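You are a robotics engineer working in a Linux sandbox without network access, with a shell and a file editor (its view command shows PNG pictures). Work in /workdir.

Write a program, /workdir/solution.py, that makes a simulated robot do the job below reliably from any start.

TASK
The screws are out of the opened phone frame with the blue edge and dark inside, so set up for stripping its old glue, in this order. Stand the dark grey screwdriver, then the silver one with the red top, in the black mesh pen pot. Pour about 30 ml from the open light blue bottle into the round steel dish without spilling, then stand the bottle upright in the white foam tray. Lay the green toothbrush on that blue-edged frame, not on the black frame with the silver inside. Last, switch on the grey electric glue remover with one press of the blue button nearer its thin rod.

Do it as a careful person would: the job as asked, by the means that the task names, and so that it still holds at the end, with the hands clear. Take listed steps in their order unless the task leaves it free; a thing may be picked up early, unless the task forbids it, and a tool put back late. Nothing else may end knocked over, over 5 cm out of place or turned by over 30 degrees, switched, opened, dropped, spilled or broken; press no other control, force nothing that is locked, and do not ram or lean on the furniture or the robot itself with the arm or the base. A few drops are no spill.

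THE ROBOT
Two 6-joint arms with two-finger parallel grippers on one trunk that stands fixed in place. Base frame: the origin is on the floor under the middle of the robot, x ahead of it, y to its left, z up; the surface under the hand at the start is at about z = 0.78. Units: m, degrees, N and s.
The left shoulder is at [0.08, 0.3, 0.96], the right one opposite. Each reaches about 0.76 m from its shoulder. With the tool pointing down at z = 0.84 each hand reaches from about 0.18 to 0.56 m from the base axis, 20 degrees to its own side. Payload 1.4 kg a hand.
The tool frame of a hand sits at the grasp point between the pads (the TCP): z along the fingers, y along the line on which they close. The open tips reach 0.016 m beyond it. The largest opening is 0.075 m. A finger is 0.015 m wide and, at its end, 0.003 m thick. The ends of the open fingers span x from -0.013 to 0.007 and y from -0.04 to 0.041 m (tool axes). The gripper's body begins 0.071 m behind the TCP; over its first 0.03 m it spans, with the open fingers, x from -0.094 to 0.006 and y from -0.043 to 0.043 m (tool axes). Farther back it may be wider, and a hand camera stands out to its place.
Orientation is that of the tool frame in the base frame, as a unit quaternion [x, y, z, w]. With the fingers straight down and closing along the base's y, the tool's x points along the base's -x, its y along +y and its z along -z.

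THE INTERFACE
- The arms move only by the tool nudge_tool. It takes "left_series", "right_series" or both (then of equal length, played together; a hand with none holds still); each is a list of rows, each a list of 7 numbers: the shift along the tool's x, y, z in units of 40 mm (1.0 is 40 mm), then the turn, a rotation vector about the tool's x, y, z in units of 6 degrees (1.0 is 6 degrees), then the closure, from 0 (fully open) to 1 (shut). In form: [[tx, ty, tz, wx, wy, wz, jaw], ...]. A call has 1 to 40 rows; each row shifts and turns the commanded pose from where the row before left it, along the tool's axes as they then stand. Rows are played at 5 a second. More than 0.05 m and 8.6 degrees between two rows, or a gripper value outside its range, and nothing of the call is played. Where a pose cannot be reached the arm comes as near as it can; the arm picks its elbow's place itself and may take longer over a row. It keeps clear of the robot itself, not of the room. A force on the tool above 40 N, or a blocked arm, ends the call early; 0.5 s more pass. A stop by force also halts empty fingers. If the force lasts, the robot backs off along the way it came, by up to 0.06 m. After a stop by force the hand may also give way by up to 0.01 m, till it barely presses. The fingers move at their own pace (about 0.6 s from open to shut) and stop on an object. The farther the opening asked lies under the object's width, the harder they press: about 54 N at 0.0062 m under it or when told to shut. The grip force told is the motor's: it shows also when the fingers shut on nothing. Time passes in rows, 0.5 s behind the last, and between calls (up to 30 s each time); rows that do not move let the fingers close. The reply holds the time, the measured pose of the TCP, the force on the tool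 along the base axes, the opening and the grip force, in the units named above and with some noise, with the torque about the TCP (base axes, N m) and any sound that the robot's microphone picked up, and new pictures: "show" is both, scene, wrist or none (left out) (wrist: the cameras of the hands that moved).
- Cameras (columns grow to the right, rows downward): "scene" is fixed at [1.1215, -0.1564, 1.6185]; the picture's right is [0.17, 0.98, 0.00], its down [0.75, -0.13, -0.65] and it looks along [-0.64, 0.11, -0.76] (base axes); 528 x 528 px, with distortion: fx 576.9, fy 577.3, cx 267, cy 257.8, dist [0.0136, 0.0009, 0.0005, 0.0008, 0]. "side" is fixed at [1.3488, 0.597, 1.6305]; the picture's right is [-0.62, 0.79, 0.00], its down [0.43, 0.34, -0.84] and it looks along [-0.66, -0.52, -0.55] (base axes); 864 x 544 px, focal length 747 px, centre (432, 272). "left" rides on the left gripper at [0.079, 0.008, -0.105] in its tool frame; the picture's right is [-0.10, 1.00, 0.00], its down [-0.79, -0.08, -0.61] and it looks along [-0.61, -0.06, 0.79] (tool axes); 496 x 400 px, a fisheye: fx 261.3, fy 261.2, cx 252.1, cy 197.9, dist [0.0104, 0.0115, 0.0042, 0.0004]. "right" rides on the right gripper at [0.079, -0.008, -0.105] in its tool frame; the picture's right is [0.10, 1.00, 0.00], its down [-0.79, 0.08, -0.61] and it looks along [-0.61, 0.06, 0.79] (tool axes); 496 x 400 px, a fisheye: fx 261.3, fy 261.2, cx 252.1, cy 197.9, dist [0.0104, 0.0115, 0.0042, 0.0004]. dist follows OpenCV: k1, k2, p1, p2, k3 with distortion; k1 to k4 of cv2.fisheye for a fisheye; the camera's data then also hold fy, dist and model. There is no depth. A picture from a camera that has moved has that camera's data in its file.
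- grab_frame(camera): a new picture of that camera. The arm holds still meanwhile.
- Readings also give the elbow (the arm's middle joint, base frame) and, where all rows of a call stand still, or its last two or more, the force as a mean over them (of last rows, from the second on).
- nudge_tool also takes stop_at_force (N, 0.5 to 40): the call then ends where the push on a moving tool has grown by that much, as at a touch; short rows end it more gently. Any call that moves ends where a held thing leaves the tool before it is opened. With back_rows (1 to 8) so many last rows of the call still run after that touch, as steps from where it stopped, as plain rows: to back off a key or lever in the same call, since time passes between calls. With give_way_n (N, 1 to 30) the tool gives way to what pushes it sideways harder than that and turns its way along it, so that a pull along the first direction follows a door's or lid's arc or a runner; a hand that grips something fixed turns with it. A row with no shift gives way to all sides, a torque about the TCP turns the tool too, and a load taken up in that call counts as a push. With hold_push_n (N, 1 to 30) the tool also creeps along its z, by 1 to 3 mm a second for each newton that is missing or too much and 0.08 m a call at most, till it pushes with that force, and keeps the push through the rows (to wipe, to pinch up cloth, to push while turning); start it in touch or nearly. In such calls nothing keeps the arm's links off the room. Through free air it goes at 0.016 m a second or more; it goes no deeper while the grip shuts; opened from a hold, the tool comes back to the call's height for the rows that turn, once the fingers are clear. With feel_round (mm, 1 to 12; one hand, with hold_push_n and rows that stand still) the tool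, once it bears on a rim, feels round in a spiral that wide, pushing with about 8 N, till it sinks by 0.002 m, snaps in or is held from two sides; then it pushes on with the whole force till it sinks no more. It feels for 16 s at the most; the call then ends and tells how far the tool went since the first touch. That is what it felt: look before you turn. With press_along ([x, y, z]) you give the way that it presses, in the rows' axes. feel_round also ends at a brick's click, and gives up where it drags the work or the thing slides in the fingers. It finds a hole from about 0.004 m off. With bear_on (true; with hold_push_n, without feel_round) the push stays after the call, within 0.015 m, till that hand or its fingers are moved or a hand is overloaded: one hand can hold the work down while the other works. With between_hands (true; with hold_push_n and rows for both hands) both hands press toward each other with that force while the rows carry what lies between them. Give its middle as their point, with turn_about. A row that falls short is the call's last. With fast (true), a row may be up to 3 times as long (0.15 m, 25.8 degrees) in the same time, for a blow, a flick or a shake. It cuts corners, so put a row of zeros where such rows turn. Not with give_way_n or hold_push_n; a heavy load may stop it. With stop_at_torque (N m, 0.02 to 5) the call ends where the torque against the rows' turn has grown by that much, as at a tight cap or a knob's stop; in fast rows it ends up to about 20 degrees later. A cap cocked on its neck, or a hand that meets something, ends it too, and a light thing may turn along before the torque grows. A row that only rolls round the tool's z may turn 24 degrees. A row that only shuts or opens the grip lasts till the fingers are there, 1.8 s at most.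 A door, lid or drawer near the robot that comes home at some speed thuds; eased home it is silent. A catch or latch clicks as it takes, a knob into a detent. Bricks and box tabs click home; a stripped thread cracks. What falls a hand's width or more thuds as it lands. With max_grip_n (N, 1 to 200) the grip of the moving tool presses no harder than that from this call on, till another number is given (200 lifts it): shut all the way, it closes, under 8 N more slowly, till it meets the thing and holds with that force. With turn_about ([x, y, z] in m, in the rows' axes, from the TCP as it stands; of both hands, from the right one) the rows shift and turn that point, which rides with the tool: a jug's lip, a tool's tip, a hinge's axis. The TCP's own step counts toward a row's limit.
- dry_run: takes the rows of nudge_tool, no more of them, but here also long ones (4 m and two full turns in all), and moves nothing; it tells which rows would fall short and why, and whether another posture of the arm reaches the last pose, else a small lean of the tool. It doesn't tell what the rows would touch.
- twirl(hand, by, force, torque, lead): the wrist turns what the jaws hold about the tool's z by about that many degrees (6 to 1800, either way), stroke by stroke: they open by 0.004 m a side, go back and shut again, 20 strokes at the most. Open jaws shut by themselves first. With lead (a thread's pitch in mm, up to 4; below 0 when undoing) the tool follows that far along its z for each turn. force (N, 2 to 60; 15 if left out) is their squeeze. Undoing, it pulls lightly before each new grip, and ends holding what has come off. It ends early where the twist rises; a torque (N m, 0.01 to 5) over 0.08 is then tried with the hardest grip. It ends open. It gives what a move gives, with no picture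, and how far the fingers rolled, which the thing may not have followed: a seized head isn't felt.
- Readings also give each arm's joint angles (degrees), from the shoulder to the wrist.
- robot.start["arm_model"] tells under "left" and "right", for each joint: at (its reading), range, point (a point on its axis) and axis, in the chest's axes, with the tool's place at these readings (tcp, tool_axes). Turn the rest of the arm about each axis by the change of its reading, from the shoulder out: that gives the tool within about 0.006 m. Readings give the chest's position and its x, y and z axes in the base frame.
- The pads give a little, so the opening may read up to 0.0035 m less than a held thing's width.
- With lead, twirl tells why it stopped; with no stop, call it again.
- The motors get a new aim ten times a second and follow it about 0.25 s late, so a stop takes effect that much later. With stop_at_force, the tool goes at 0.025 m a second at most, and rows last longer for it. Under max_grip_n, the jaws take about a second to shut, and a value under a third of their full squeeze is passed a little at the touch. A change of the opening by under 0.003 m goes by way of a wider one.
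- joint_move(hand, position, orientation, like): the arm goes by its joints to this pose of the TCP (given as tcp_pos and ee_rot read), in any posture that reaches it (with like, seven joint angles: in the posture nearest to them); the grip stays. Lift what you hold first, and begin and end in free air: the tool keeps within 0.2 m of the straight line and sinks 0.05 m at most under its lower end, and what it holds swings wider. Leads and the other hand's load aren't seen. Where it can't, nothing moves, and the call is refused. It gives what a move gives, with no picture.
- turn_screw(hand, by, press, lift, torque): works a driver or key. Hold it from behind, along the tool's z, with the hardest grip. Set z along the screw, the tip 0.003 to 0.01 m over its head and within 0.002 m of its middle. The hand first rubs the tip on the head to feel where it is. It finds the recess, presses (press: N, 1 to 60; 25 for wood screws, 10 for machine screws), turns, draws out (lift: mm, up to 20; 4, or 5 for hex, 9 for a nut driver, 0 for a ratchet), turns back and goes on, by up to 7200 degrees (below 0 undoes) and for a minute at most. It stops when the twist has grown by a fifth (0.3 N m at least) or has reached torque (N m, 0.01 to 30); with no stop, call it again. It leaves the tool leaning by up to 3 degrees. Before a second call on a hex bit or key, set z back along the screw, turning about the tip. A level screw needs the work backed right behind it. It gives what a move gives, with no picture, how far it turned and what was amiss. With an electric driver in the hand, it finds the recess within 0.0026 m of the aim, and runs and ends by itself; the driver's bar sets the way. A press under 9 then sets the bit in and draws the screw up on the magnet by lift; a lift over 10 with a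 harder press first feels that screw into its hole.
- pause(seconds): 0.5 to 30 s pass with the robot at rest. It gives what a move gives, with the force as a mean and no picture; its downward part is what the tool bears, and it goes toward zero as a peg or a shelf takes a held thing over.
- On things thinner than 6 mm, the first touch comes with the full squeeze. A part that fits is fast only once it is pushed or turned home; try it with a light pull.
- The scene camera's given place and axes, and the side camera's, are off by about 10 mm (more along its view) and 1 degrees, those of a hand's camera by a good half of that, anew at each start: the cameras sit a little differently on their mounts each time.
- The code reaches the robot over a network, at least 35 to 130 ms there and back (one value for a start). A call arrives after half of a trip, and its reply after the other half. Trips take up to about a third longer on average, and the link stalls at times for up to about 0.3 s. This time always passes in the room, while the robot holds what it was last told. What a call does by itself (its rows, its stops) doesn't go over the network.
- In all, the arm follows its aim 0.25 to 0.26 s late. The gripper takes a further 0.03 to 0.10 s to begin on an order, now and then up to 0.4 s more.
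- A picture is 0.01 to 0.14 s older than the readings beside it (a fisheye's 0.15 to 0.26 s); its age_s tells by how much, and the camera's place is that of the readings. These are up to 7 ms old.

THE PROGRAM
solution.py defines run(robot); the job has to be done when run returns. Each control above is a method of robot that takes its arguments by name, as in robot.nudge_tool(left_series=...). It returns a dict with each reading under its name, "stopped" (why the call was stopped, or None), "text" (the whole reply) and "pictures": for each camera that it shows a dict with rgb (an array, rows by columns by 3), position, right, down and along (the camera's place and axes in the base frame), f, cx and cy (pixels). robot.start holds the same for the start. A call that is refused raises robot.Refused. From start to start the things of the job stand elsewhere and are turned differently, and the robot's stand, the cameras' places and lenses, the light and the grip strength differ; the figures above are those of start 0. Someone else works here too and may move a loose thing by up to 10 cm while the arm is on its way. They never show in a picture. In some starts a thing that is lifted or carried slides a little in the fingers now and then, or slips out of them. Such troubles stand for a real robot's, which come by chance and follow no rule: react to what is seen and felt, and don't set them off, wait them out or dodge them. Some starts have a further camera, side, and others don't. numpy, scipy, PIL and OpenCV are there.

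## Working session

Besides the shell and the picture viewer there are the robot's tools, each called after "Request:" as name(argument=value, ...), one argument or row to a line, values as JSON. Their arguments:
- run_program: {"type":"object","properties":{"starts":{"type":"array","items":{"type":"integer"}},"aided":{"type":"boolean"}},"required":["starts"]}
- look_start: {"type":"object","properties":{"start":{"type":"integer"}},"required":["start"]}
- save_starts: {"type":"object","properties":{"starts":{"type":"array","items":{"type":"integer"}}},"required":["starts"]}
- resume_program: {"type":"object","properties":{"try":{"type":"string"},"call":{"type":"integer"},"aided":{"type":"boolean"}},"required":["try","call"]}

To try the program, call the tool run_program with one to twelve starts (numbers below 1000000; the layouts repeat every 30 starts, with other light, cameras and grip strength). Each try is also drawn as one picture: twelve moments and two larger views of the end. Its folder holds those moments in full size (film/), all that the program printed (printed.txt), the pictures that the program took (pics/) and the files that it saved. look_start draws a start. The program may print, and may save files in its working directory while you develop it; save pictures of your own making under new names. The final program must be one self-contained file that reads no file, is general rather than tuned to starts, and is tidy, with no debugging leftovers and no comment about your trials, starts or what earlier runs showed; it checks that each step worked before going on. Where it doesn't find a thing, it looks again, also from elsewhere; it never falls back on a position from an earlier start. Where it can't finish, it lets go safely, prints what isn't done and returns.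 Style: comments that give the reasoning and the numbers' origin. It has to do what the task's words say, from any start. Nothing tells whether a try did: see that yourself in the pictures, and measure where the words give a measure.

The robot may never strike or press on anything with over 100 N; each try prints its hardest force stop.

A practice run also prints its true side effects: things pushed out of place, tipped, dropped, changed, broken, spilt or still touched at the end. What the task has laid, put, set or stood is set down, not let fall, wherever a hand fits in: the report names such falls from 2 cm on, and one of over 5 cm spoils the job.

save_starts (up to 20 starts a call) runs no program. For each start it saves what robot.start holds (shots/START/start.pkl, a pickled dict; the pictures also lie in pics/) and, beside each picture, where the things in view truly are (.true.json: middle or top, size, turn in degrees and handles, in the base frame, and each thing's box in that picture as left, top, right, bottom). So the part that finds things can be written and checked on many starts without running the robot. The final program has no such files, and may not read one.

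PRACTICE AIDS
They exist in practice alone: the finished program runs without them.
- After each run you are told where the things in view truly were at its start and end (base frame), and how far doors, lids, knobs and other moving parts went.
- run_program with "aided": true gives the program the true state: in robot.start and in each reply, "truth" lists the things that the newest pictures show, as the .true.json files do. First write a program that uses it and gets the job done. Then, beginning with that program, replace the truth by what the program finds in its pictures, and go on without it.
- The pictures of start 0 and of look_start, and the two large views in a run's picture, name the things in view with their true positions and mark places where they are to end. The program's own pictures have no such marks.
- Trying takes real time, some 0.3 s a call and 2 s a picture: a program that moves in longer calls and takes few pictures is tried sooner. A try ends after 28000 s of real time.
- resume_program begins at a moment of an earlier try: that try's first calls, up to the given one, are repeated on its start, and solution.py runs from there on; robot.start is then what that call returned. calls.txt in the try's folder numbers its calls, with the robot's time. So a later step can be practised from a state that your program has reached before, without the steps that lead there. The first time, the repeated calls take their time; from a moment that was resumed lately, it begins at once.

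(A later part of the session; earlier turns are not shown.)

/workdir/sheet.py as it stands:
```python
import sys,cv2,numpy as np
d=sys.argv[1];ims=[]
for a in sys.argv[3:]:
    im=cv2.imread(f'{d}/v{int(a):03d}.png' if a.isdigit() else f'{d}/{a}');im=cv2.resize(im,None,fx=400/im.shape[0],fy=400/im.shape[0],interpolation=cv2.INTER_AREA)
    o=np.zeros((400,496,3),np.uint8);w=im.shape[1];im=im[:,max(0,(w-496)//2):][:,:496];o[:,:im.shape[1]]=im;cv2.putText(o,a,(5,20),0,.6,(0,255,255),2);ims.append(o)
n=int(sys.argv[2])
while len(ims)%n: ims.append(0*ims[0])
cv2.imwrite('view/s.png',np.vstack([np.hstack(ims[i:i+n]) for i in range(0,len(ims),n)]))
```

Request:
run_program(
  starts=[21,22,24,25,26,27,28,29],
  aided=true,
)

```text
start 21: the program ran to its end; ended at 392 s after 169 calls; force stops 0; side effects: spilled 13 ml or g; something was spilt; picture: runs/026_start21/film.png
truly, at the start (base frame, m): grey precision screwdriver middle [0.345, 0.264, 0.787], turned 125.0 degrees; pen pot middle [0.396, 0.121, 0.829], turned -78.0 degrees; silver precision screwdriver middle [0.436, 0.362, 0.786], turned -148.0 degrees; alcohol bottle middle [0.587, -0.215, 0.841], turned 106.0 degrees; steel screw dish middle [0.59, -0.07, 0.792], turned -90.0 degrees; foam screen tray top [0.67, -0.22, 0.784], turned -90.0 degrees; cleaning toothbrush middle [0.478, 0.268, 0.786], turned -56.0 degrees; blue phone frame middle [0.398, -0.03, 0.786], turned -123.0 degrees; glue remover power button middle [0.404, -0.121, 0.807], slid to -0.0 (shut 0.0, open 0.002); alcohol bottle cap middle [0.53, -0.27, 0.788], turned -90.0 degrees; grey screwdriver swivel top middle [0.379, 0.215, 0.789], turned to -0.0 degrees (shut 0.0, open 360.0); peeled screen film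 middle [0.461, -0.213, 0.78], its own corners [[0.386, -0.167, 0.78], [0.378, -0.233, 0.78], [0.538, -0.265, 0.78], [0.541, -0.193, 0.781]], 100% lying open; opening pick middle [0.593, -0.269, 0.78], turned 60.0 degrees; opening pick middle [0.602, -0.309, 0.78], turned -70.0 degrees; contact cleaner can middle [0.396, -0.397, 0.896], turned 154.0 degrees; black phone frame middle [0.383, -0.294, 0.784], turned -90.0 degrees
truly, at the end (base frame, m): grey precision screwdriver middle [0.345, 0.264, 0.787], turned 125.0 degrees; pen pot middle [0.396, 0.121, 0.829], turned -78.0 degrees; silver precision screwdriver middle [0.436, 0.362, 0.786], turned -148.0 degrees; alcohol bottle middle [0.55, -0.384, 0.841], turned 83.0 degrees; steel screw dish middle [0.59, -0.07, 0.792], turned -90.0 degrees; foam screen tray top [0.67, -0.22, 0.784], turned -90.0 degrees; cleaning toothbrush middle [0.478, 0.268, 0.786], turned -56.0 degrees; blue phone frame middle [0.398, -0.03, 0.786], turned -123.0 degrees; glue remover power button middle [0.404, -0.121, 0.807], slid to -0.0 (shut 0.0, open 0.002); contact cleaner spray button middle [0.396, -0.397, 1.021], slid to -0.0 (shut 0.0, open 0.002); contact cleaner can middle [0.396, -0.397, 0.896], turned 154.0 degrees; grey screwdriver swivel top middle [0.379, 0.215, 0.789], turned to -0.0 degrees (shut 0.0, open 360.0); black phone frame middle [0.383, -0.294, 0.784], turned -90.0 degrees; glue remover speed button middle [0.363, -0.123, 0.807], slid to -0.0 (shut 0.0, open 0.002); electric glue remover middle [0.371, -0.123, 0.794], turned 3.0 degrees; screen glue tube middle [0.467, 0.416, 0.79], turned -138.0 degrees
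truly, parts that move: glue remover power button slides from 0 (shut) to 2 (open) mm: -0 at the start, -0 to -0 on the way, -0 at the end; grey screwdriver swivel top turns from 0 (shut) to 360 (open) degrees: -0 at the start, -0 to -0 on the way, -0 at the end; contact cleaner spray button slides from 0 (shut) to 2 (open) mm: -0 at the start, -0 to -0 on the way, -0 at the end; glue remover speed button slides from 0 (shut) to 2 (open) mm: -0 at the start, -0 to -0 on the way, -0 at the end; glue remover rod turns from 0 (shut) to 360 (open) degrees: 0 at the start, 0 to 0 on the way, 0 at the end; silver screwdriver swivel top turns from 0 (shut) to 360 (open) degrees: -0 at the start, -0 to -0 on the way, -0 at the end; screen heater dial turns from 0 (shut) to 180 (open) degrees: 0 at the start, 0 to 0 on the way, 0 at the end; tweezers spring leg turns from 0 (shut) to 3 (open) degrees: -0 at the start, -0 to -0 on the way, -0 at the end
WANT 42
The dish holds about 41 ml.
dump tilt 111.99574391395934

start 22: the program ran to its end; ended at 383 s after 159 calls; force stops 0; side effects: spilled 34 ml or g; something was spilt; picture: runs/026_start22/film.png
truly, at the start (base frame, m): grey precision screwdriver middle [0.395, 0.214, 0.787], turned 125.0 degrees; pen pot middle [0.407, 0.106, 0.829], turned -88.0 degrees; silver precision screwdriver middle [0.486, 0.312, 0.786], turned -148.0 degrees; alcohol bottle middle [0.621, -0.259, 0.841], turned -56.0 degrees; steel screw dish middle [0.64, -0.12, 0.792], turned -90.0 degrees; foam screen tray top [0.72, -0.27, 0.784], turned -90.0 degrees; cleaning toothbrush middle [0.528, 0.218, 0.786], turned -56.0 degrees; blue phone frame middle [0.448, -0.08, 0.786], turned -123.0 degrees; glue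 remover power button middle [0.454, -0.171, 0.807], slid to -0.0 (shut 0.0, open 0.002); black phone frame middle [0.433, -0.344, 0.784], turned -90.0 degrees; glue remover speed button middle [0.413, -0.173, 0.807], slid to -0.0 (shut 0.0, open 0.002); contact cleaner can middle [0.446, -0.447, 0.896], turned 154.0 degrees; peeled screen film middle [0.511, -0.263, 0.78], its own corners [[0.436, -0.217, 0.78], [0.428, -0.283, 0.78], [0.588, -0.315, 0.78], [0.591, -0.243, 0.781]], 100% lying open; electric glue remover middle [0.421, -0.173, 0.794], turned 3.0 degrees; grey screwdriver swivel top middle [0.429, 0.165, 0.789], turned to -0.0 degrees (shut 0.0, open 360.0); screen glue tube middle [0.517, 0.366, 0.79], turned -138.0 degrees
truly, at the end (base frame, m): grey precision screwdriver middle [0.395, 0.214, 0.787], turned 125.0 degrees; pen pot middle [0.407, 0.106, 0.829], turned -88.0 degrees; silver precision screwdriver middle [0.486, 0.312, 0.786], turned -148.0 degrees; alcohol bottle middle [0.523, 0.087, 0.841], turned 13.0 degrees; steel screw dish middle [0.64, -0.12, 0.792], turned -90.0 degrees; foam screen tray top [0.72, -0.27, 0.784], turned -90.0 degrees; cleaning toothbrush middle [0.528, 0.218, 0.786], turned -56.0 degrees; blue phone frame middle [0.448, -0.08, 0.786], turned -123.0 degrees; glue remover power button middle [0.454, -0.171, 0.807], slid to -0.0 (shut 0.0, open 0.002); contact cleaner spray button middle [0.446, -0.447, 1.021], slid to -0.0 (shut 0.0, open 0.002); contact cleaner can middle [0.446, -0.447, 0.896], turned 154.0 degrees; glue remover speed button middle [0.413, -0.173, 0.807], slid to -0.0 (shut 0.0, open 0.002); black phone frame middle [0.433, -0.344, 0.784], turned -90.0 degrees; electric glue remover middle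 [0.421, -0.173, 0.794], turned 3.0 degrees; grey screwdriver swivel top middle [0.429, 0.165, 0.789], turned to -0.0 degrees (shut 0.0, open 360.0); phone middle [0.445, 0.46, 0.784], turned -82.0 degrees
truly, parts that move: glue remover power button slides from 0 (shut) to 2 (open) mm: -0 at the start, -0 to -0 on the way, -0 at the end; glue remover speed button slides from 0 (shut) to 2 (open) mm: -0 at the start, -0 to -0 on the way, -0 at the end; grey screwdriver swivel top turns from 0 (shut) to 360 (open) degrees: -0 at the start, -0 to -0 on the way, -0 at the end; glue remover rod turns from 0 (shut) to 360 (open) degrees: 0 at the start, 0 to 0 on the way, 0 at the end; contact cleaner spray button slides from 0 (shut) to 2 (open) mm: -0 at the start, -0 to -0 on the way, -0 at the end; screen heater dial turns from 0 (shut) to 180 (open) degrees: 0 at the start, 0 to 0 on the way, 0 at the end; silver screwdriver swivel top turns from 0 (shut) to 360 (open) degrees: -0 at the start, -0 to -0 on the way, -0 at the end; tweezers spring leg turns from 0 (shut) to 3 (open) degrees: -0 at the start, -0 to -0 on the way, -0 at the end
WANT 20
The dish holds about 22 ml.
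dump tilt 111.8543510205464

start 24: the program ran to its end; ended at 215 s after 82 calls; force stops 0; side effects: spilled 55 ml or g; something was spilt; picture: runs/026_start24/film.png
truly, at the start (base frame, m): grey precision screwdriver middle [0.395, 0.214, 0.787], turned 125.0 degrees; pen pot middle [0.503, 0.071, 0.829], turned 3.0 degrees; silver precision screwdriver middle [0.486, 0.312, 0.786], turned -148.0 degrees; alcohol bottle middle [0.629, -0.277, 0.841], turned -28.0 degrees; steel screw dish middle [0.64, -0.12, 0.792], turned -90.0 degrees; foam screen tray top [0.72, -0.27, 0.784], turned -90.0 degrees; cleaning toothbrush middle [0.528, 0.218, 0.786], turned -56.0 degrees; blue phone frame middle [0.448, -0.08, 0.786], turned -123.0 degrees; glue remover power button middle [0.454, -0.171, 0.807], slid to -0.0 (shut 0.0, open 0.002); black phone frame middle [0.433, -0.344, 0.784], turned -90.0 degrees; glue remover speed button middle [0.413, -0.173, 0.807], slid to -0.0 (shut 0.0, open 0.002); contact cleaner can middle [0.446, -0.447, 0.896], turned 154.0 degrees; electric glue remover middle [0.421, -0.173, 0.794], turned 3.0 degrees; peeled screen film middle [0.511, -0.263, 0.78], its own corners [[0.436, -0.217, 0.78], [0.428, -0.283, 0.78], [0.588, -0.315, 0.78], [0.591, -0.243, 0.781]], 100% lying open; screen glue tube middle [0.517, 0.366, 0.79], turned -138.0 degrees; grey screwdriver swivel top middle [0.429, 0.165, 0.789], turned to -0.0 degrees (shut 0.0, open 360.0)
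truly, at the end (base frame, m): grey precision screwdriver middle [0.395, 0.214, 0.787], turned 125.0 degrees; pen pot middle [0.503, 0.071, 0.829], turned 3.0 degrees; silver precision screwdriver middle [0.486, 0.312, 0.786], turned -148.0 degrees; alcohol bottle middle [0.672, -0.478, 0.841], turned -51.0 degrees; steel screw dish middle [0.64, -0.12, 0.792], turned -90.0 degrees; foam screen tray top [0.72, -0.27, 0.784], turned -90.0 degrees; cleaning toothbrush middle [0.528, 0.218, 0.786], turned -56.0 degrees; blue phone frame middle [0.448, -0.08, 0.786], turned -123.0 degrees; contact cleaner spray button middle [0.446, -0.447, 1.021], slid to -0.0 (shut 0.0, open 0.002); contact cleaner can middle [0.446, -0.447, 0.896], turned 154.0 degrees; glue remover speed button middle [0.413, -0.173, 0.807], slid to -0.0 (shut 0.0, open 0.002); black phone frame middle [0.433, -0.344, 0.784], turned -90.0 degrees; electric glue remover middle [0.421, -0.173, 0.794], turned 3.0 degrees; grey screwdriver swivel top middle [0.429, 0.165, 0.789], turned to -0.0 degrees (shut 0.0, open 360.0); phone middle [0.445, 0.46, 0.784], turned -82.0 degrees; flex tab middle [0.512, 0.32, 0.78], turned -90.0 degrees
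truly, parts that move: glue remover power button slides from 0 (shut) to 2 (open) mm: -0 at the start, -0 to -0 on the way, -0 at the end; glue remover speed button slides from 0 (shut) to 2 (open) mm: -0 at the start, -0 to -0 on the way, -0 at the end; grey screwdriver swivel top turns from 0 (shut) to 360 (open) degrees: -0 at the start, -0 to -0 on the way, -0 at the end; glue remover rod turns from 0 (shut) to 360 (open) degrees: 0 at the start, 0 to 0 on the way, 0 at the end; contact cleaner spray button slides from 0 (shut) to 2 (open) mm: -0 at the start, -0 to -0 on the way, -0 at the end; tweezers spring leg turns from 0 (shut) to 3 (open) degrees: -0 at the start, -0 to -0 on the way, -0 at the end; silver screwdriver swivel top turns from 0 (shut) to 360 (open) degrees: -0 at the start, -0 to -0 on the way, -0 at the end
WANT 0
dump tilt 112.92882509031831

start 25: the program ran to its end; ended at 214 s after 76 calls; force stops 0; side effects: spilled 54 ml or g; something was spilt; picture: runs/026_start25/film.png
truly, at the start (base frame, m): grey precision screwdriver middle [0.395, 0.214, 0.787], turned 125.0 degrees; pen pot middle [0.48, 0.07, 0.829], turned -90.0 degrees; silver precision screwdriver middle [0.486, 0.312, 0.786], turned -148.0 degrees; alcohol bottle middle [0.626, -0.204, 0.841], turned 171.0 degrees; steel screw dish middle [0.64, -0.12, 0.792], turned -90.0 degrees; foam screen tray top [0.72, -0.27, 0.784], turned -90.0 degrees; cleaning toothbrush middle [0.528, 0.218, 0.786], turned -56.0 degrees; blue phone frame middle [0.448, -0.08, 0.786], turned -123.0 degrees; glue remover power button middle [0.454, -0.171, 0.807], slid to -0.0 (shut 0.0, open 0.002); black phone frame middle [0.433, -0.344, 0.784], turned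 -90.0 degrees; glue remover speed button middle [0.413, -0.173, 0.807], slid to -0.0 (shut 0.0, open 0.002); contact cleaner can middle [0.446, -0.447, 0.896], turned 154.0 degrees; electric glue remover middle [0.421, -0.173, 0.794], turned 3.0 degrees; peeled screen film middle [0.511, -0.263, 0.78], its own corners [[0.436, -0.217, 0.78], [0.428, -0.283, 0.78], [0.588, -0.315, 0.78], [0.591, -0.243, 0.781]], 100% lying open; grey screwdriver swivel top middle [0.429, 0.165, 0.789], turned to -0.0 degrees (shut 0.0, open 360.0); screen glue tube middle [0.517, 0.366, 0.79], turned -138.0 degrees
truly, at the end (base frame, m): grey precision screwdriver middle [0.395, 0.214, 0.787], turned 125.0 degrees; pen pot middle [0.48, 0.07, 0.829], turned -90.0 degrees; silver precision screwdriver middle [0.486, 0.312, 0.786], turned -148.0 degrees; alcohol bottle middle [0.452, 0.232, 0.841], turned -120.0 degrees; steel screw dish middle [0.64, -0.12, 0.792], turned -90.0 degrees; foam screen tray top [0.72, -0.27, 0.784], turned -90.0 degrees; cleaning toothbrush middle [0.528, 0.218, 0.786], turned -56.0 degrees; blue phone frame middle [0.448, -0.08, 0.786], turned -123.0 degrees; contact cleaner spray button middle [0.446, -0.447, 1.021], slid to -0.0 (shut 0.0, open 0.002); contact cleaner can middle [0.446, -0.447, 0.896], turned 154.0 degrees; glue remover speed button middle [0.413, -0.173, 0.807], slid to -0.0 (shut 0.0, open 0.002); black phone frame middle [0.433, -0.344, 0.784], turned -90.0 degrees; electric glue remover middle [0.421, -0.173, 0.794], turned 3.0 degrees; grey screwdriver swivel top middle [0.429, 0.165, 0.789], turned to -0.0 degrees (shut 0.0, open 360.0); phone middle [0.445, 0.46, 0.784], turned -82.0 degrees; screen glue tube middle [0.517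, 0.366, 0.79], turned -138.0 degrees
truly, parts that move: glue remover power button slides from 0 (shut) to 2 (open) mm: -0 at the start, -0 to -0 on the way, -0 at the end; glue remover speed button slides from 0 (shut) to 2 (open) mm: -0 at the start, -0 to -0 on the way, -0 at the end; grey screwdriver swivel top turns from 0 (shut) to 360 (open) degrees: -0 at the start, -0 to -0 on the way, -0 at the end; glue remover rod turns from 0 (shut) to 360 (open) degrees: 0 at the start, 0 to 0 on the way, 0 at the end; contact cleaner spray button slides from 0 (shut) to 2 (open) mm: -0 at the start, -0 to -0 on the way, -0 at the end; screen heater dial turns from 0 (shut) to 180 (open) degrees: 0 at the start, 0 to 0 on the way, 0 at the end; silver screwdriver swivel top turns from 0 (shut) to 360 (open) degrees: -0 at the start, -0 to -0 on the way, -0 at the end; tweezers spring leg turns from 0 (shut) to 3 (open) degrees: -0 at the start, -0 to -0 on the way, -0 at the end
WANT 0
dump tilt 113.20006501947684

start 26: the program ran to its end; ended at 350 s after 148 calls; force stops 0; side effects: spilled 32 ml or g; alcohol is still touched; tool pot is still touched; something was spilt; picture: runs/026_start26/film.png
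truly, at the start (base frame, m): grey precision screwdriver middle [0.395, 0.214, 0.787], turned 125.0 degrees; pen pot middle [0.48, 0.07, 0.829], turned -90.0 degrees; silver precision screwdriver middle [0.486, 0.312, 0.786], turned -148.0 degrees; alcohol bottle middle [0.627, -0.224, 0.841], turned 123.0 degrees; steel screw dish middle [0.64, -0.12, 0.792], turned -90.0 degrees; foam screen tray top [0.72, -0.27, 0.784], turned -90.0 degrees; cleaning toothbrush middle [0.528, 0.218, 0.786], turned -56.0 degrees; blue phone frame middle [0.448, -0.08, 0.786], turned -123.0 degrees; glue remover power button middle [0.454, -0.171, 0.807], slid to -0.0 (shut 0.0, open 0.002); black phone frame middle [0.433, -0.344, 0.784], turned -90.0 degrees; glue remover speed button middle [0.413, -0.173, 0.807], slid to -0.0 (shut 0.0, open 0.002); contact cleaner can middle [0.446, -0.447, 0.896], turned 154.0 degrees; electric glue remover middle [0.421, -0.173, 0.794], turned 3.0 degrees; peeled screen film middle [0.511, -0.263, 0.78], its own corners [[0.436, -0.217, 0.78], [0.428, -0.283, 0.78], [0.588, -0.315, 0.78], [0.591, -0.243, 0.781]], 100% lying open; screen glue tube middle [0.517, 0.366, 0.79], turned -138.0 degrees; grey screwdriver swivel top middle [0.429, 0.165, 0.789], turned to -0.0 degrees (shut 0.0, open 360.0)
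truly, at the end (base frame, m): grey precision screwdriver middle [0.395, 0.214, 0.787], turned 125.0 degrees; pen pot middle [0.426, 0.112, 0.829], turned -97.0 degrees; silver precision screwdriver middle [0.486, 0.312, 0.786], turned -148.0 degrees; alcohol bottle middle [0.45, 0.253, 0.888], turned 142.0 degrees; steel screw dish middle [0.64, -0.12, 0.792], turned -90.0 degrees; foam screen tray top [0.72, -0.27, 0.784], turned -90.0 degrees; cleaning toothbrush middle [0.528, 0.218, 0.786], turned -56.0 degrees; blue phone frame middle [0.448, -0.08, 0.786], turned -123.0 degrees; grey screwdriver swivel top middle [0.429, 0.165, 0.789], turned to -0.0 degrees (shut 0.0, open 360.0); screen glue tube middle [0.517, 0.366, 0.79], turned -138.0 degrees; silver screwdriver swivel top middle [0.544, 0.347, 0.789], turned to -0.0 degrees (shut 0.0, open 360.0); SIM card middle [0.584, 0.203, 0.781], turned -90.0 degrees; charging board middle [0.6, 0.234, 0.782], turned -90.0 degrees; dirty cleaning rag middle [0.588, 0.293, 0.782], its own corners [[0.6, 0.381, 0.78], [0.516, 0.245, 0.78], [0.544, 0.227, 0.783], [0.625, 0.362, 0.781]], 71% lying open; pink rubber band middle [0.608, 0.271, 0.785]; phone back cover middle [0.621, 0.246, 0.781], turned -65.0 degrees
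truly, parts that move: glue remover power button slides from 0 (shut) to 2 (open) mm: -0 at the start, -0 to -0 on the way, -0 at the end; glue remover speed button slides from 0 (shut) to 2 (open) mm: -0 at the start, -0 to -0 on the way, -0 at the end; grey screwdriver swivel top turns from 0 (shut) to 360 (open) degrees: -0 at the start, -0 to -0 on the way, -0 at the end; contact cleaner spray button slides from 0 (shut) to 2 (open) mm: -0 at the start, -0 to -0 on the way, -0 at the end; glue remover rod turns from 0 (shut) to 360 (open) degrees: 0 at the start, 0 to 0 on the way, 0 at the end; screen heater dial turns from 0 (shut) to 180 (open) degrees: 0 at the start, 0 to 0 on the way, 0 at the end; silver screwdriver swivel top turns from 0 (shut) to 360 (open) degrees: -0 at the start, -0 to -0 on the way, -0 at the end; tweezers spring leg turns from 0 (shut) to 3 (open) degrees: -0 at the start, -0 to -0 on the way, -0 at the end
WANT 26
The dish holds about 24 ml.
dump tilt 110.92476703129424
EXC

start 27: the program ran to its end; ended at 430 s after 187 calls; force stops 0; side effects: spilled 20 ml or g; something was spilt; picture: runs/026_start27/film.png
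truly, at the start (base frame, m): grey precision screwdriver middle [0.399, 0.187, 0.787], turned -20.0 degrees; pen pot middle [0.48, 0.07, 0.829], turned -90.0 degrees; silver precision screwdriver middle [0.486, 0.312, 0.786], turned -148.0 degrees; alcohol bottle middle [0.634, -0.262, 0.841], turned 97.0 degrees; steel screw dish middle [0.64, -0.12, 0.792], turned -90.0 degrees; foam screen tray top [0.72, -0.27, 0.784], turned -90.0 degrees; cleaning toothbrush middle [0.528, 0.218, 0.786], turned -56.0 degrees; blue phone frame middle [0.448, -0.08, 0.786], turned -123.0 degrees; glue remover power button middle [0.454, -0.171, 0.807], slid to -0.0 (shut 0.0, open 0.002); black phone frame middle [0.433, -0.344, 0.784], turned -90.0 degrees; grey screwdriver swivel top middle [0.343, 0.207, 0.788], turned to -0.3 degrees (shut 0.0, open 360.0); glue remover speed button middle [0.413, -0.173, 0.807], slid to -0.0 (shut 0.0, open 0.002); contact cleaner can middle [0.446, -0.447, 0.896], turned 154.0 degrees; electric glue remover middle [0.421, -0.173, 0.794], turned 3.0 degrees; peeled screen film middle [0.511, -0.263, 0.78], its own corners [[0.436, -0.217, 0.78], [0.428, -0.283, 0.78], [0.588, -0.315, 0.78], [0.591, -0.243, 0.781]], 100% lying open; screen glue tube middle [0.517, 0.366, 0.79], turned -138.0 degrees
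truly, at the end (base frame, m): grey precision screwdriver middle [0.399, 0.187, 0.787], turned -20.0 degrees; pen pot middle [0.48, 0.07, 0.829], turned -90.0 degrees; silver precision screwdriver middle [0.486, 0.312, 0.786], turned -148.0 degrees; alcohol bottle middle [0.414, 0.253, 0.841], turned 173.0 degrees; steel screw dish middle [0.64, -0.12, 0.792], turned -90.0 degrees; foam screen tray top [0.72, -0.27, 0.784], turned -90.0 degrees; cleaning toothbrush middle [0.528, 0.218, 0.786], turned -56.0 degrees; blue phone frame middle [0.448, -0.08, 0.786], turned -123.0 degrees; glue remover power button middle [0.454, -0.171, 0.807], slid to -0.0 (shut 0.0, open 0.002); contact cleaner spray button middle [0.446, -0.447, 1.021], slid to -0.0 (shut 0.0, open 0.002); contact cleaner can middle [0.446, -0.447, 0.896], turned 154.0 degrees; grey screwdriver swivel top middle [0.343, 0.207, 0.788], turned to -0.3 degrees (shut 0.0, open 360.0); glue remover speed button middle [0.413, -0.173, 0.807], slid to -0.0 (shut 0.0, open 0.002); black phone frame middle [0.433, -0.344, 0.784], turned -90.0 degrees; electric glue remover middle [0.421, -0.173, 0.794], turned 3.0 degrees; phone middle [0.445, 0.46, 0.784], turned -82.0 degrees
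truly, parts that move: glue remover power button slides from 0 (shut) to 2 (open) mm: -0 at the start, -0 to -0 on the way, -0 at the end; grey screwdriver swivel top turns from 0 (shut) to 360 (open) degrees: -0.3 at the start, -0.3 to -0.3 on the way, -0.3 at the end; glue remover speed button slides from 0 (shut) to 2 (open) mm: -0 at the start, -0 to -0 on the way, -0 at the end; glue remover rod turns from 0 (shut) to 360 (open) degrees: 0 at the start, 0 to 0 on the way, 0 at the end; contact cleaner spray button slides from 0 (shut) to 2 (open) mm: -0 at the start, -0 to -0 on the way, -0 at the end; screen heater switch turns from -9 (shut) to 9 (open) degrees: -9 at the start, -9 to -9 on the way, -9 at the end; screen heater dial turns from 0 (shut) to 180 (open) degrees: 0 at the start, 0 to 0 on the way, 0 at the end; silver screwdriver swivel top turns from 0 (shut) to 360 (open) degrees: -0 at the start, -0 to -0 on the way, -0 at the end
WANT 36
The dish holds about 37 ml.
dump tilt 111.72774388067181

start 28: the program ran to its end; ended at 392 s after 161 calls; force stops 0; side effects: spilled 25 ml or g; something was spilt; picture: runs/026_start28/film.png
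truly, at the start (base frame, m): grey precision screwdriver middle [0.395, 0.264, 0.787], turned 125.0 degrees; pen pot middle [0.387, 0.143, 0.829], turned 97.0 degrees; silver precision screwdriver middle [0.486, 0.362, 0.786], turned -148.0 degrees; alcohol bottle middle [0.62, -0.172, 0.841], turned -133.0 degrees; steel screw dish middle [0.64, -0.07, 0.792], turned -90.0 degrees; foam screen tray top [0.72, -0.22, 0.784], turned -90.0 degrees; cleaning toothbrush middle [0.528, 0.268, 0.786], turned -56.0 degrees; blue phone frame middle [0.448, -0.03, 0.786], turned -123.0 degrees; glue remover power button middle [0.454, -0.121, 0.807], slid to -0.0 (shut 0.0, open 0.002); grey screwdriver swivel top middle [0.429, 0.215, 0.789], turned to -0.0 degrees (shut 0.0, open 360.0); black phone frame middle [0.433, -0.294, 0.784], turned -90.0 degrees; contact cleaner can middle [0.446, -0.397, 0.896], turned 154.0 degrees; screen glue tube middle [0.517, 0.416, 0.79], turned -138.0 degrees; silver screwdriver swivel top middle [0.544, 0.397, 0.789], turned to -0.0 degrees (shut 0.0, open 360.0); contact cleaner spray button middle [0.446, -0.397, 1.021], slid to -0.0 (shut 0.0, open 0.002); glue remover speed button middle [0.413, -0.123, 0.807], slid to -0.0 (shut 0.0, open 0.002)
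truly, at the end (base frame, m): grey precision screwdriver middle [0.395, 0.264, 0.787], turned 125.0 degrees; pen pot middle [0.387, 0.143, 0.829], turned 97.0 degrees; silver precision screwdriver middle [0.486, 0.362, 0.786], turned -148.0 degrees; alcohol bottle middle [0.412, -0.465, 0.841], turned -133.0 degrees; steel screw dish middle [0.64, -0.07, 0.792], turned -90.0 degrees; foam screen tray top [0.72, -0.22, 0.784], turned -90.0 degrees; cleaning toothbrush middle [0.528, 0.268, 0.786], turned -56.0 degrees; blue phone frame middle [0.448, -0.03, 0.786], turned -123.0 degrees; glue remover power button middle [0.454, -0.121, 0.807], slid to -0.0 (shut 0.0, open 0.002); contact cleaner spray button middle [0.446, -0.397, 1.021], slid to -0.0 (shut 0.0, open 0.002); contact cleaner can middle [0.446, -0.397, 0.896], turned 154.0 degrees; black phone frame middle [0.433, -0.294, 0.784], turned -90.0 degrees; grey screwdriver swivel top middle [0.429, 0.215, 0.789], turned to -0.0 degrees (shut 0.0, open 360.0); glue remover speed button middle [0.413, -0.123, 0.807], slid to -0.0 (shut 0.0, open 0.002); electric glue remover middle [0.421, -0.123, 0.794], turned 3.0 degrees; peeled screen film middle [0.511, -0.213, 0.78], its own corners [[0.436, -0.167, 0.78], [0.428, -0.233, 0.78], [0.588, -0.265, 0.78], [0.591, -0.193, 0.781]], 100% lying open
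truly, parts that move: glue remover power button slides from 0 (shut) to 2 (open) mm: -0 at the start, -0 to -0 on the way, -0 at the end; grey screwdriver swivel top turns from 0 (shut) to 360 (open) degrees: -0 at the start, -0 to -0 on the way, -0 at the end; silver screwdriver swivel top turns from 0 (shut) to 360 (open) degrees: -0 at the start, -0 to -0 on the way, -0 at the end; contact cleaner spray button slides from 0 (shut) to 2 (open) mm: -0 at the start, -0 to -0 on the way, -0 at the end; glue remover speed button slides from 0 (shut) to 2 (open) mm: -0 at the start, -0 to -0 on the way, -0 at the end; screen heater dial turns from 0 (shut) to 180 (open) degrees: 0 at the start, 0 to 0 on the way, 0 at the end; screen heater switch turns from -9 (shut) to 9 (open) degrees: -9 at the start, -9 to -9 on the way, -9 at the end; glue remover rod turns from 0 (shut) to 360 (open) degrees: 0 at the start, 0 to 0 on the way, 0 at the end
WANT 30
The dish holds about 32 ml.
dump tilt 112.94857258846162

start 29: the program ran to its end; ended at 348 s after 175 calls; force stops 0; side effects: alcohol tipped; alcohol is still touched; picture: runs/026_start29/film.png
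truly, at the start (base frame, m): grey precision screwdriver middle [0.395, 0.214, 0.787], turned 125.0 degrees; pen pot middle [0.48, 0.07, 0.829], turned -90.0 degrees; silver precision screwdriver middle [0.486, 0.312, 0.786], turned -148.0 degrees; alcohol bottle middle [0.613, -0.204, 0.841], turned 7.0 degrees; steel screw dish middle [0.64, -0.12, 0.792], turned -90.0 degrees; foam screen tray top [0.72, -0.27, 0.784], turned -90.0 degrees; cleaning toothbrush middle [0.528, 0.218, 0.786], turned -56.0 degrees; blue phone frame middle [0.448, -0.08, 0.786], turned -123.0 degrees; glue remover power button middle [0.454, -0.171, 0.807], slid to -0.0 (shut 0.0, open 0.002); black phone frame middle [0.433, -0.344, 0.784], turned -90.0 degrees; glue remover speed button middle [0.413, -0.173, 0.807], slid to -0.0 (shut 0.0, open 0.002); contact cleaner can middle [0.446, -0.447, 0.896], turned 154.0 degrees; electric glue remover middle [0.421, -0.173, 0.794], turned 3.0 degrees; peeled screen film middle [0.511, -0.263, 0.78], its own corners [[0.436, -0.217, 0.78], [0.428, -0.283, 0.78], [0.588, -0.315, 0.78], [0.591, -0.243, 0.781]], 100% lying open; grey screwdriver swivel top middle [0.429, 0.165, 0.789], turned to -0.0 degrees (shut 0.0, open 360.0); screen glue tube middle [0.517, 0.366, 0.79], turned -138.0 degrees
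truly, at the end (base frame, m): grey precision screwdriver middle [0.395, 0.214, 0.787], turned 125.0 degrees; pen pot middle [0.48, 0.07, 0.829], turned -90.0 degrees; silver precision screwdriver middle [0.486, 0.312, 0.786], turned -148.0 degrees; alcohol bottle middle [0.676, -0.119, 0.88], turned 46.0 degrees; steel screw dish middle [0.64, -0.12, 0.792], turned -90.0 degrees; foam screen tray top [0.72, -0.27, 0.784], turned -90.0 degrees; cleaning toothbrush middle [0.528, 0.218, 0.786], turned -56.0 degrees; blue phone frame middle [0.448, -0.08, 0.786], turned -123.0 degrees; tweezers spring leg middle [0.595, -0.047, 0.785], turned to -0.0 degrees (shut 0.0, open 3.0); steel tweezers middle [0.597, -0.043, 0.781], turned -119.0 degrees; phone middle [0.735, -0.035, 0.784], turned -18.0 degrees; red rubber band middle [0.573, -0.223, 0.781]; glue remover rod middle [0.524, -0.167, 0.794], turned to 0.0 degrees (shut 0.0, open 360.0); foam screen tray middle [0.72, -0.27, 0.787], turned -90.0 degrees; orange rubber band middle [0.613, 0.045, 0.781]; opening pick middle [0.643, -0.319, 0.78], turned 60.0 degrees
truly, parts that move: glue remover power button slides from 0 (shut) to 2 (open) mm: -0 at the start, -0 to -0 on the way, -0 at the end; glue remover speed button slides from 0 (shut) to 2 (open) mm: -0 at the start, -0 to -0 on the way, -0 at the end; grey screwdriver swivel top turns from 0 (shut) to 360 (open) degrees: -0 at the start, -0 to -0 on the way, -0 at the end; glue remover rod turns from 0 (shut) to 360 (open) degrees: 0 at the start, 0 to 0 on the way, 0 at the end; contact cleaner spray button slides from 0 (shut) to 2 (open) mm: -0 at the start, -0 to -0 on the way, -0 at the end; silver screwdriver swivel top turns from 0 (shut) to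 360 (open) degrees: -0 at the start, -0 to -0 on the way, -0 at the end; screen heater dial turns from 0 (shut) to 180 (open) degrees: 0 at the start, 0 to 0 on the way, 0 at the end; tweezers spring leg turns from 0 (shut) to 3 (open) degrees: -0 at the start, -0 to -0 on the way, -0 at the end
WANT 30
EXC
```

```bash
cd /workdir; for s in 26 29; do echo == $s; grep -v 'held\] .* err \[ *-\?[0-2]\. *-\?[0-2]\. *-\?[0-2]\.\]' runs/026_start$s/out.txt | cut -c1-190 | tail -48; done
```

```text
== 26
 120   68  681 hold light blue bottle 0.0352 <v037 right> (62.5 -0.0 41.5 |-116)
 122   68  684 there? steel dish 0.9553 0.0012 <v038 right> <v039 scene> <v040 side>
   [held] 129 err [1. 5. 3.] tilt 90 89.3 w 0.0352
 129   68  742 tipped 89.5700 90.4063 89.3317 [ 0.005 -0.008  0.089] <v041 right>
   [held] 130 err [-3.  5.  5.] tilt 47 49.9 w 0.0352
   [held] 131 err [-5.  2.  3.] tilt 48 48.4 w 0.0352
   [held] 134 err [-6.  1.  3.] tilt 49 49.5 w 0.0352
 134   68  763 hold light blue bottle 0.0352 <v042 right> (62.5 -0.0 41.5 |-116)
 134   68  763 there? steel dish 0.9260 0.0068 <v043 right>
 134   68  763 gauge 89.3317 24.3334 0.9935 (646.9 -92.1 780.0 |0) <v044 right>
   [held] 135 err [ 1. -1. 11.] tilt 15 23.3 w 0.035
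== checkpoint 5 call 135 rss 400
 135   69  773 dump tilt 110.9248
   [held] 136 err [-1. -3.  7.] tilt 49 42.3 w 0.035
   [held] 137 err [1. 2. 6.] tilt 109 110.0 w 0.0347
   [held] 139 err [1. 1. 7.] tilt 109 110.0 w 0.0347
 139   69  853 dumped <v045 right>
   [held] 140 err [-2. -2.  7.] tilt 52 42.9 w 0.0347
   [held] 141 err [ 1. -2. 13.] tilt 13 23.3 w 0.0347
 143   69  883 way light blue bottle right 1.4404 [4178.713]
   [held] 144 err [ 1.  0. 11.] tilt 9 0.8 w 0.0347
   [held] 146 err [ 1.  0. 11.] tilt 10 0.2 w 0.0347
 146   69  906 hold light blue bottle 0.0347 <v046 right> (62.5 -0.0 41.5 |-116)
   [truth] pen pot [0.42, 0.105, 0.829] -> [0.426, 0.111, 0.829] -97.0 0 call 147
Traceback (most recent call last):
  File "solution.py", line 2145, in run
    try: exp(robot)
         ~~~^^^^^^^
  File "solution.py", line 2173, in exp
    arm.drive(q[k][None],LOADED);job.recover()
                                 ~~~~~~~~~~~^^
  File "solution.py", line 1818, in recover
    self.remember(model, self.deliver(arm, lambda _: way))
                         ~~~~~~~~~~~~^^^^^^^^^^^^^^^^^^^^
  File "solution.py", line 1781, in deliver
    arm.line(blend(run[-1], run[0], 0.008 / apart(run[-1], run[0])), GENTLE)
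    ~~~~~~~~^^^^^^^^^^^^^^^^^^^^^^^^^^^^^^^^^^^^^^^^^^^^^^^^^^^^^^^^^^^^^^^^
  File "solution.py", line 849, in line
    self.drive(postures, pace, **options)
    ~~~~~~~~~~^^^^^^^^^^^^^^^^^^^^^^^^^^^
  File "solution.py", line 835, in drive
    self.send(self.aims(postures, pace), **options)
    ~~~~~~~~~^^^^^^^^^^^^^^^^^^^^^^^^^^^^^^^^^^^^^^
  File "solution.py", line 807, in send
    raise Setback(f"the {self.side} arm did not finish its move ({trouble})")
<run_path>.Setback: the right arm did not finish its move (held back)

== end rss 429
== 29
   [held] 135 err [-3.  3. 11.] tilt 82 90.9 w 0.0351
 135   66  723 tipped 90.8849 91.8462 90.8969 [ 0.004 -0.009  0.087] <v041 right>
   [held] 136 err [-7.  2. 11.] tilt 42 49.5 w 0.0351
   [held] 137 err [-7.  1.  8.] tilt 49 49.8 w 0.0351
   [held] 139 err [-9.  1.  9.] tilt 49 50.3 w 0.0351
 139   66  745 hold light blue bottle 0.0351 <v042 right> (61.6 0.0 39.7 |-108)
 139   66  745 there? steel dish 0.9081 0.0053 <v043 right>
 139   66  745 gauge 90.8969 5.3371 0.9937 (639.3 -120.9 780.0 |0) <v044 right>
 139   66  746 way light blue bottle right 0.9674 [ 2.079 -1.593  0.332  0.081]
   [held] 140 err [-5.  2.  9.] tilt 43 49.6 w 0.0351
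   [held] 142 err [-4.  1.  9.] tilt 43 50.0 w 0.0351
 142   66  755 hold light blue bottle 0.0351 <v045 right> (61.6 0.0 39.7 |-108)
 144   66  758 there? steel dish 0.9221 0.0022 <v046 right> <v047 scene> <v048 side>
   [held] 148 err [-3.  3. 12.] tilt 85 93.4 w 0.0351
   [held] 152 err [-3.  3. 11.] tilt 86 94.6 w 0.0351
 152   67  797 tipped 94.3969 95.4855 94.6460 [ 0.003 -0.009  0.09 ] <v049 right>
   [held] 153 err [-7.  2.  9.] tilt 43 49.5 w 0.0351
   [held] 154 err [-8.  1.  8.] tilt 49 49.7 w 0.0351
   [held] 157 err [-9.  1.  8.] tilt 49 50.1 w 0.0351
 157   67  820 hold light blue bottle 0.0351 <v050 right> (61.6 0.0 39.7 |-108)
 157   67  820 there? steel dish 0.9040 0.0057 <v051 right>
 157   67  820 gauge 94.5830 4.9314 0.9948 (639.3 -120.9 780.0 |0) <v052 right>
 157   67  820 way light blue bottle right 0.9747 [ 2.108 -1.566  0.384  0.084]
   [held] 158 err [-5.  1.  9.] tilt 42 49.4 w 0.0351
   [held] 160 err [-4.  2.  9.] tilt 43 50.0 w 0.0351
 160   67  830 hold light blue bottle 0.0351 <v053 right> (61.6 0.0 39.7 |-108)
 162   67  833 there? steel dish 0.9222 0.0012 <v054 right> <v055 scene> <v056 side>
   [held] 165 err [-5.  4. 13.] tilt 82 95.5 w 0.0351
   [held] 170 err [-5.  3. 13.] tilt 85 98.2 w 0.0351
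 170   68  874 tipped 98.0830 99.2924 98.1740 [ 0.002 -0.009  0.093] <v057 right>
   [held] 171 err [-10.   3.  12.] tilt 37 49.8 w 0.0351
   [held] 172 err [-12.   2.  11.] tilt 49 50.0 w 0.0351
   [held] 175 err [-12.   1.   9.] tilt 49 50.1 w 0.0351
 175   68  898 hold light blue bottle 0.0351 <v058 right> (61.6 0.0 39.7 |-108)
 175   68  898 there? steel dish 0.9031 0.0056 <v059 right>
 175   68  898 gauge 98.1739 4.1258 0.9955 (639.3 -120.9 780.0 |0) <v060 right>
Traceback (most recent call last):
  File "solution.py", line 2145, in run
    try: exp(robot)
         ~~~^^^^^^^
  File "solution.py", line 2156, in exp
    if want: job.WANTED=want;job.pour()
                             ~~~~~~~~^^
  File "solution.py", line 1941, in pour
    raise Setback(f"the bottle gives no more than {self.poured:.0f} ml")
<run_path>.Setback: the bottle gives no more than 4 ml

== end rss 404
```

```bash
cd /workdir && grep -h -E 'shut|hold|put ' runs/026_start29/out.txt | cut -c1-120; grep -E 'truth|tie' runs/026_start26/out.txt | cut -c1-160; for s in 3 4 7 8 10 17 18 20; do echo == $s; awk '/\[held\]/{h=$0} / (hold|shut|put) /{sub(/^ *\[held\] [0-9]* /,"",h); sub(/\(.*/,""); print $1,$4,$5,$6,$(NF-2),$(NF-1),$NF,"|",h}' runs/025_start$s/out.txt | grep -v -E 'light blue' | sed 's/  */ /g' | cut -c1-120 | grep -v shut; done
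```

```text
  61   62  345 shut light blue bottle 0.0354 <v008 right>
  63   62  352 hold light blue bottle 0.0354 <v009 right> (61.6 0.0 39.7 |-108)
  69   62  367 hold light blue bottle 0.0354 <v010 right> (61.6 0.0 39.7 |-108)
  72   63  378 hold light blue bottle 0.0354 <v013 right> (61.6 0.0 39.7 |-108)
  86   63  442 hold light blue bottle 0.0354 <v018 right> (61.6 0.0 39.7 |-108)
  89   63  453 hold light blue bottle 0.0354 <v021 right> (61.6 0.0 39.7 |-108)
 106   64  556 hold light blue bottle 0.0351 <v026 right> (61.6 0.0 39.7 |-108)
 109   64  566 hold light blue bottle 0.0351 <v029 right> (61.6 0.0 39.7 |-108)
 123   65  671 hold light blue bottle 0.0351 <v034 right> (61.6 0.0 39.7 |-108)
 126   65  682 hold light blue bottle 0.0351 <v037 right> (61.6 0.0 39.7 |-108)
 139   66  745 hold light blue bottle 0.0351 <v042 right> (61.6 0.0 39.7 |-108)
 142   66  755 hold light blue bottle 0.0351 <v045 right> (61.6 0.0 39.7 |-108)
 157   67  820 hold light blue bottle 0.0351 <v050 right> (61.6 0.0 39.7 |-108)
 160   67  830 hold light blue bottle 0.0351 <v053 right> (61.6 0.0 39.7 |-108)
 175   68  898 hold light blue bottle 0.0351 <v058 right> (61.6 0.0 39.7 |-108)
   [truth] pen pot [0.48, 0.07, 0.829] -> [0.424, 0.102, 0.829] -96.0 0 call 32
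   [truth] pen pot [0.424, 0.102, 0.829] -> [0.42, 0.105, 0.829] -96.0 0 call 33
   [tie] (1.1 -3.1 0.0 |3) [[0.0, 1.0], [0.0, -0.0], [1.0, 1.0], [-1.0, 0.0], [-1.0, -2.0]]
   [truth] pen pot [0.42, 0.105, 0.829] -> [0.426, 0.111, 0.829] -97.0 0 call 147
== 3
61 hold dark grey 0.0122 <v007 left> | err [10. -1. -7.] tilt 2 1.3 w 0.0122
64 hold dark grey 0.0122 <v008 left> | err [ 9. -5. -5.] tilt 2 1.9 w 0.0122
68 put dark grey 0.0122 <v009 left> | err [ 8. -4. -5.] tilt 2 2.2 w 0.0122
96 hold dark grey 0.0171 <v014 right> | err [-4. 3. 3.] tilt 4 2.6 w 0.0171
100 hold dark grey 0.0171 <v015 right> | err [-5. -7. 8.] tilt 74 75.1 w 0.0171
110 hold dark grey 0.0171 <v021 right> | err [-6. -7. 6.] tilt 72 73.6 w 0.0171
113 put dark grey 0.0171 <v022 right> | err [-5. -7. 4.] tilt 73 74.1 w 0.0171
146 hold silver screwdriver 0.0084 <v033 left> | err [5. 3. 0.] tilt 18 1.1 w 0.0084
149 hold silver screwdriver 0.0084 <v034 left> | err [ 1. 2. -5.] tilt 79 78.6 w 0.0084
155 put silver screwdriver 0.0084 <v038 left> | err [ 1. 1. -5.] tilt 79 78.5 w 0.0084
285 hold green toothbrush 0.0119 <v090 left> | err [ 2. -2. 0.] tilt 4 0.8 w 0.0119
288 hold green toothbrush 0.0119 <v091 left> | err [3. 0. 2.] tilt 4 0.2 w 0.0119
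294 put green toothbrush 0.0119 <v095 left> | err [3. 0. 2.] tilt 4 0.1 w 0.0119
== 4
62 hold dark grey 0.0172 <v007 left> | err [10. -1. -1.] tilt 2 1.0 w 0.0172
65 hold dark grey 0.0172 <v008 left> | err [ 7. 3. -3.] tilt 70 69.3 w 0.0172
70 put dark grey 0.0172 <v012 left> | err [ 6. 2. -3.] tilt 70 69.1 w 0.0172
101 hold silver screwdriver 0.0086 <v023 left> | err [6. 2. 2.] tilt 3 1.1 w 0.0086
104 hold silver screwdriver 0.0086 <v024 left> | err [ 4. 2. -1.] tilt 78 78.2 w 0.0086
110 put silver screwdriver 0.0086 <v028 left> | err [ 3. 0. -0.] tilt 79 78.6 w 0.0086
257 hold green toothbrush 0.0125 <v087 left> | err [ 1. -2. 1.] tilt 2 0.8 w 0.0125
260 hold green toothbrush 0.0125 <v088 left> | err [ 3. -0. 6.] tilt 9 0.0 w 0.0125
265 put green toothbrush 0.0125 <v092 left> | err [ 2. -1. 5.] tilt 7 1.6 w 0.0125
== 7
123 hold dark grey 0.0125 <v023 left> | err [ 9. -1. -5.] tilt 20 1.3 w 0.0125
126 hold dark grey 0.0125 <v024 left> | err [11. 1. -7.] tilt 20 1.6 w 0.0125
130 put dark grey 0.0125 <v025 left> | err [10. 1. -6.] tilt 20 2.0 w 0.0125
154 hold dark grey 0.0173 <v030 left> | err [ 9. 0. -0.] tilt 23 1.5 w 0.0173
157 hold dark grey 0.0173 <v031 left> | err [ 7. -2. -2.] tilt 79 77.6 w 0.0173
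168 hold dark grey 0.0173 <v037 left> | err [ 7. -1. -1.] tilt 79 77.9 w 0.0173
171 put dark grey 0.0173 <v038 left> | err [ 6. -1. -1.] tilt 79 77.8 w 0.0173
200 hold silver screwdriver 0.0086 <v049 left> | err [ 6. -0. 0.] tilt 14 1.0 w 0.0086
203 hold silver screwdriver 0.0086 <v050 left> | err [ 4. -1. -2.] tilt 79 78.4 w 0.0086
209 put silver screwdriver 0.0086 <v054 left> | err [ 3. -1. -2.] tilt 79 78.5 w 0.0086
355 hold green toothbrush 0.0125 <v106 left> | err [ 0. -2. 2.] tilt 1 0.5 w 0.0125
358 hold green toothbrush 0.0125 <v107 left> | err [-0. -0. 3.] tilt 1 0.3 w 0.0125
364 put green toothbrush 0.0125 <v111 left> | err [-0. -0. 3.] tilt 1 0.1 w 0.0125
== 8
60 hold dark grey 0.0172 <v007 left> | err [ 7. 1. -2.] tilt 6 1.2 w 0.0172
63 hold dark grey 0.0172 <v008 left> | err [ 8. 1. -2.] tilt 67 67.1 w 0.0172
68 put dark grey 0.0172 <v012 left> | err [ 8. 1. -3.] tilt 67 67.1 w 0.0172
100 hold silver screwdriver 0.0084 <v023 left> | err [ 7. -2. 1.] tilt 2 1.1 w 0.0084
102 hold silver screwdriver 0.0084 <v024 left> | err [ 6. -1. 0.] tilt 78 78.5 w 0.0084
107 put silver screwdriver 0.0084 <v028 left> | err [ 5. -1. -0.] tilt 78 78.1 w 0.0084
257 hold green toothbrush 0.0126 <v087 left> | err [-0. -2. 2.] tilt 1 0.7 w 0.0126
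260 hold green toothbrush 0.0126 <v088 left> | err [ 0. -1. 3.] tilt 2 0.1 w 0.0126
267 put green toothbrush 0.0126 <v092 left> | err [-1. -1. 3.] tilt 1 0.2 w 0.0126
== 10
61 hold dark grey 0.0171 <v007 left> | err [ 6. -3. -1.] tilt 1 1.1 w 0.0171
63 hold dark grey 0.0171 <v008 left> | err [ 7. -3. 1.] tilt 66 66.6 w 0.0171
68 put dark grey 0.0171 <v012 left> | err [ 6. -2. 2.] tilt 67 67.1 w 0.0171
100 hold silver screwdriver 0.0085 <v023 left> | err [ 7. -3. 1.] tilt 2 0.8 w 0.0085
103 hold silver screwdriver 0.0085 <v024 left> | err [ 4. -2. 1.] tilt 78 78.4 w 0.0085
109 put silver screwdriver 0.0085 <v028 left> | err [ 3. -2. 2.] tilt 78 78.4 w 0.0085
246 hold green toothbrush 0.0125 <v080 left> | err [-1. -3. 2.] tilt 1 0.6 w 0.0125
248 hold green toothbrush 0.0125 <v081 left> | err [-2. -2. 4.] tilt 1 0.2 w 0.0125
254 put green toothbrush 0.0125 <v085 left> | err [-3. -1. 3.] tilt 1 0.1 w 0.0125
== 17
62 hold dark grey 0.0124 <v007 left> | err [ 9. -1. -3.] tilt 4 1.5 w 0.0124
65 hold dark grey 0.0124 <v008 left> | err [ 8. 2. -3.] tilt 5 1.6 w 0.0124
69 put dark grey 0.0124 <v009 left> | err [ 7. 1. -2.] tilt 6 2.0 w 0.0124
88 hold dark grey 0.0174 <v014 left> | err [ 8. -0. 2.] tilt 3 1.4 w 0.0174
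91 hold dark grey 0.0170 <v015 left> | err [ 7. -4. -1.] tilt 78 78.6 w 0.017
97 put dark grey 0.0170 <v019 left> | err [ 8. -3. -1.] tilt 78 78.5 w 0.017
126 hold silver screwdriver 0.0084 <v030 left> | err [5. 1. 1.] tilt 1 1.2 w 0.0084
129 hold silver screwdriver 0.0084 <v031 left> | err [-0. -3. -2.] tilt 80 78.5 w 0.0084
134 put silver screwdriver 0.0084 <v035 left> | err [ 0. -1. -1.] tilt 80 78.8 w 0.0084
283 hold green toothbrush 0.0124 <v094 left> | err [ 1. -2. 1.] tilt 1 0.5 w 0.0124
286 hold green toothbrush 0.0124 <v095 left> | err [ 2. -3. 2.] tilt 0 0.1 w 0.0124
293 put green toothbrush 0.0124 <v099 left> | err [ 2. -3. 1.] tilt 1 0.3 w 0.0124
== 18
61 hold dark grey 0.0170 <v007 left> | err [ 8. -2. -3.] tilt 2 1.2 w 0.017
64 hold dark grey 0.0170 <v008 left> | err [ 5. -4. -1.] tilt 67 67.0 w 0.017
69 put dark grey 0.0170 <v012 left> | err [ 4. -3. -1.] tilt 67 67.2 w 0.017
104 hold silver screwdriver 0.0085 <v023 left> | err [ 4. 0. -0.] tilt 7 1.1 w 0.0085
106 hold silver screwdriver 0.0085 <v024 left> | err [-0. -2. -0.] tilt 78 78.0 w 0.0085
111 put silver screwdriver 0.0085 <v028 left> | err [-2. -2. -0.] tilt 78 78.4 w 0.0085
246 hold green toothbrush 0.0123 <v080 left> | err [-1. -2. 1.] tilt 1 0.7 w 0.0123
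249 hold green toothbrush 0.0123 <v081 left> | err [ 1. -4. 3.] tilt 2 0.2 w 0.0123
254 put green toothbrush 0.0123 <v085 left> | err [ 0. -3. 3.] tilt 2 0.2 w 0.0123
== 20
115 hold dark grey 0.0125 <v020 left> | err [10. -2. -5.] tilt 149 1.5 w 0.0125
117 hold dark grey 0.0125 <v021 left> | err [ 9. 4. -6.] tilt 149 1.5 w 0.0125
121 put dark grey 0.0125 <v022 left> | err [10. 3. -6.] tilt 149 2.1 w 0.0125
145 hold dark grey 0.0172 <v027 left> | err [9. 0. 2.] tilt 149 1.7 w 0.0172
148 hold dark grey 0.0172 <v028 left> | err [ 8. -5. 1.] tilt 100 78.6 w 0.0172
153 put dark grey 0.0172 <v032 left> | err [ 7. -4. 1.] tilt 100 78.4 w 0.0172
182 hold silver screwdriver 0.0086 <v043 left> | err [6. 1. 1.] tilt 1 1.2 w 0.0086
184 hold silver screwdriver 0.0086 <v044 left> | err [ 4. -3. -1.] tilt 79 78.7 w 0.0086
189 put silver screwdriver 0.0086 <v048 left> | err [ 3. -3. -0.] tilt 79 78.4 w 0.0086
325 hold green toothbrush 0.0125 <v100 left> | err [ 2. -3. 1.] tilt 1 0.7 w 0.0125
332 hold green toothbrush 0.0125 <v101 left> | err [ 2. -1. 3.] tilt 1 0.5 w 0.0125
338 put green toothbrush 0.0125 <v105 left> | err [ 2. -1. 3.] tilt 1 0.2 w 0.0125
```

```bash
cd /workdir && python3 sheet.py runs/026_start29 3 9 21 26 29 58 57 && cp view/s.png view/s1.png && python3 sheet.py runs 3 025_start4/v007.png 025_start4/v008.png 025_start4/v023.png 025_start4/v024.png 025_start4/v087.png 025_start4/v088.png
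```

```text
(no output)
```

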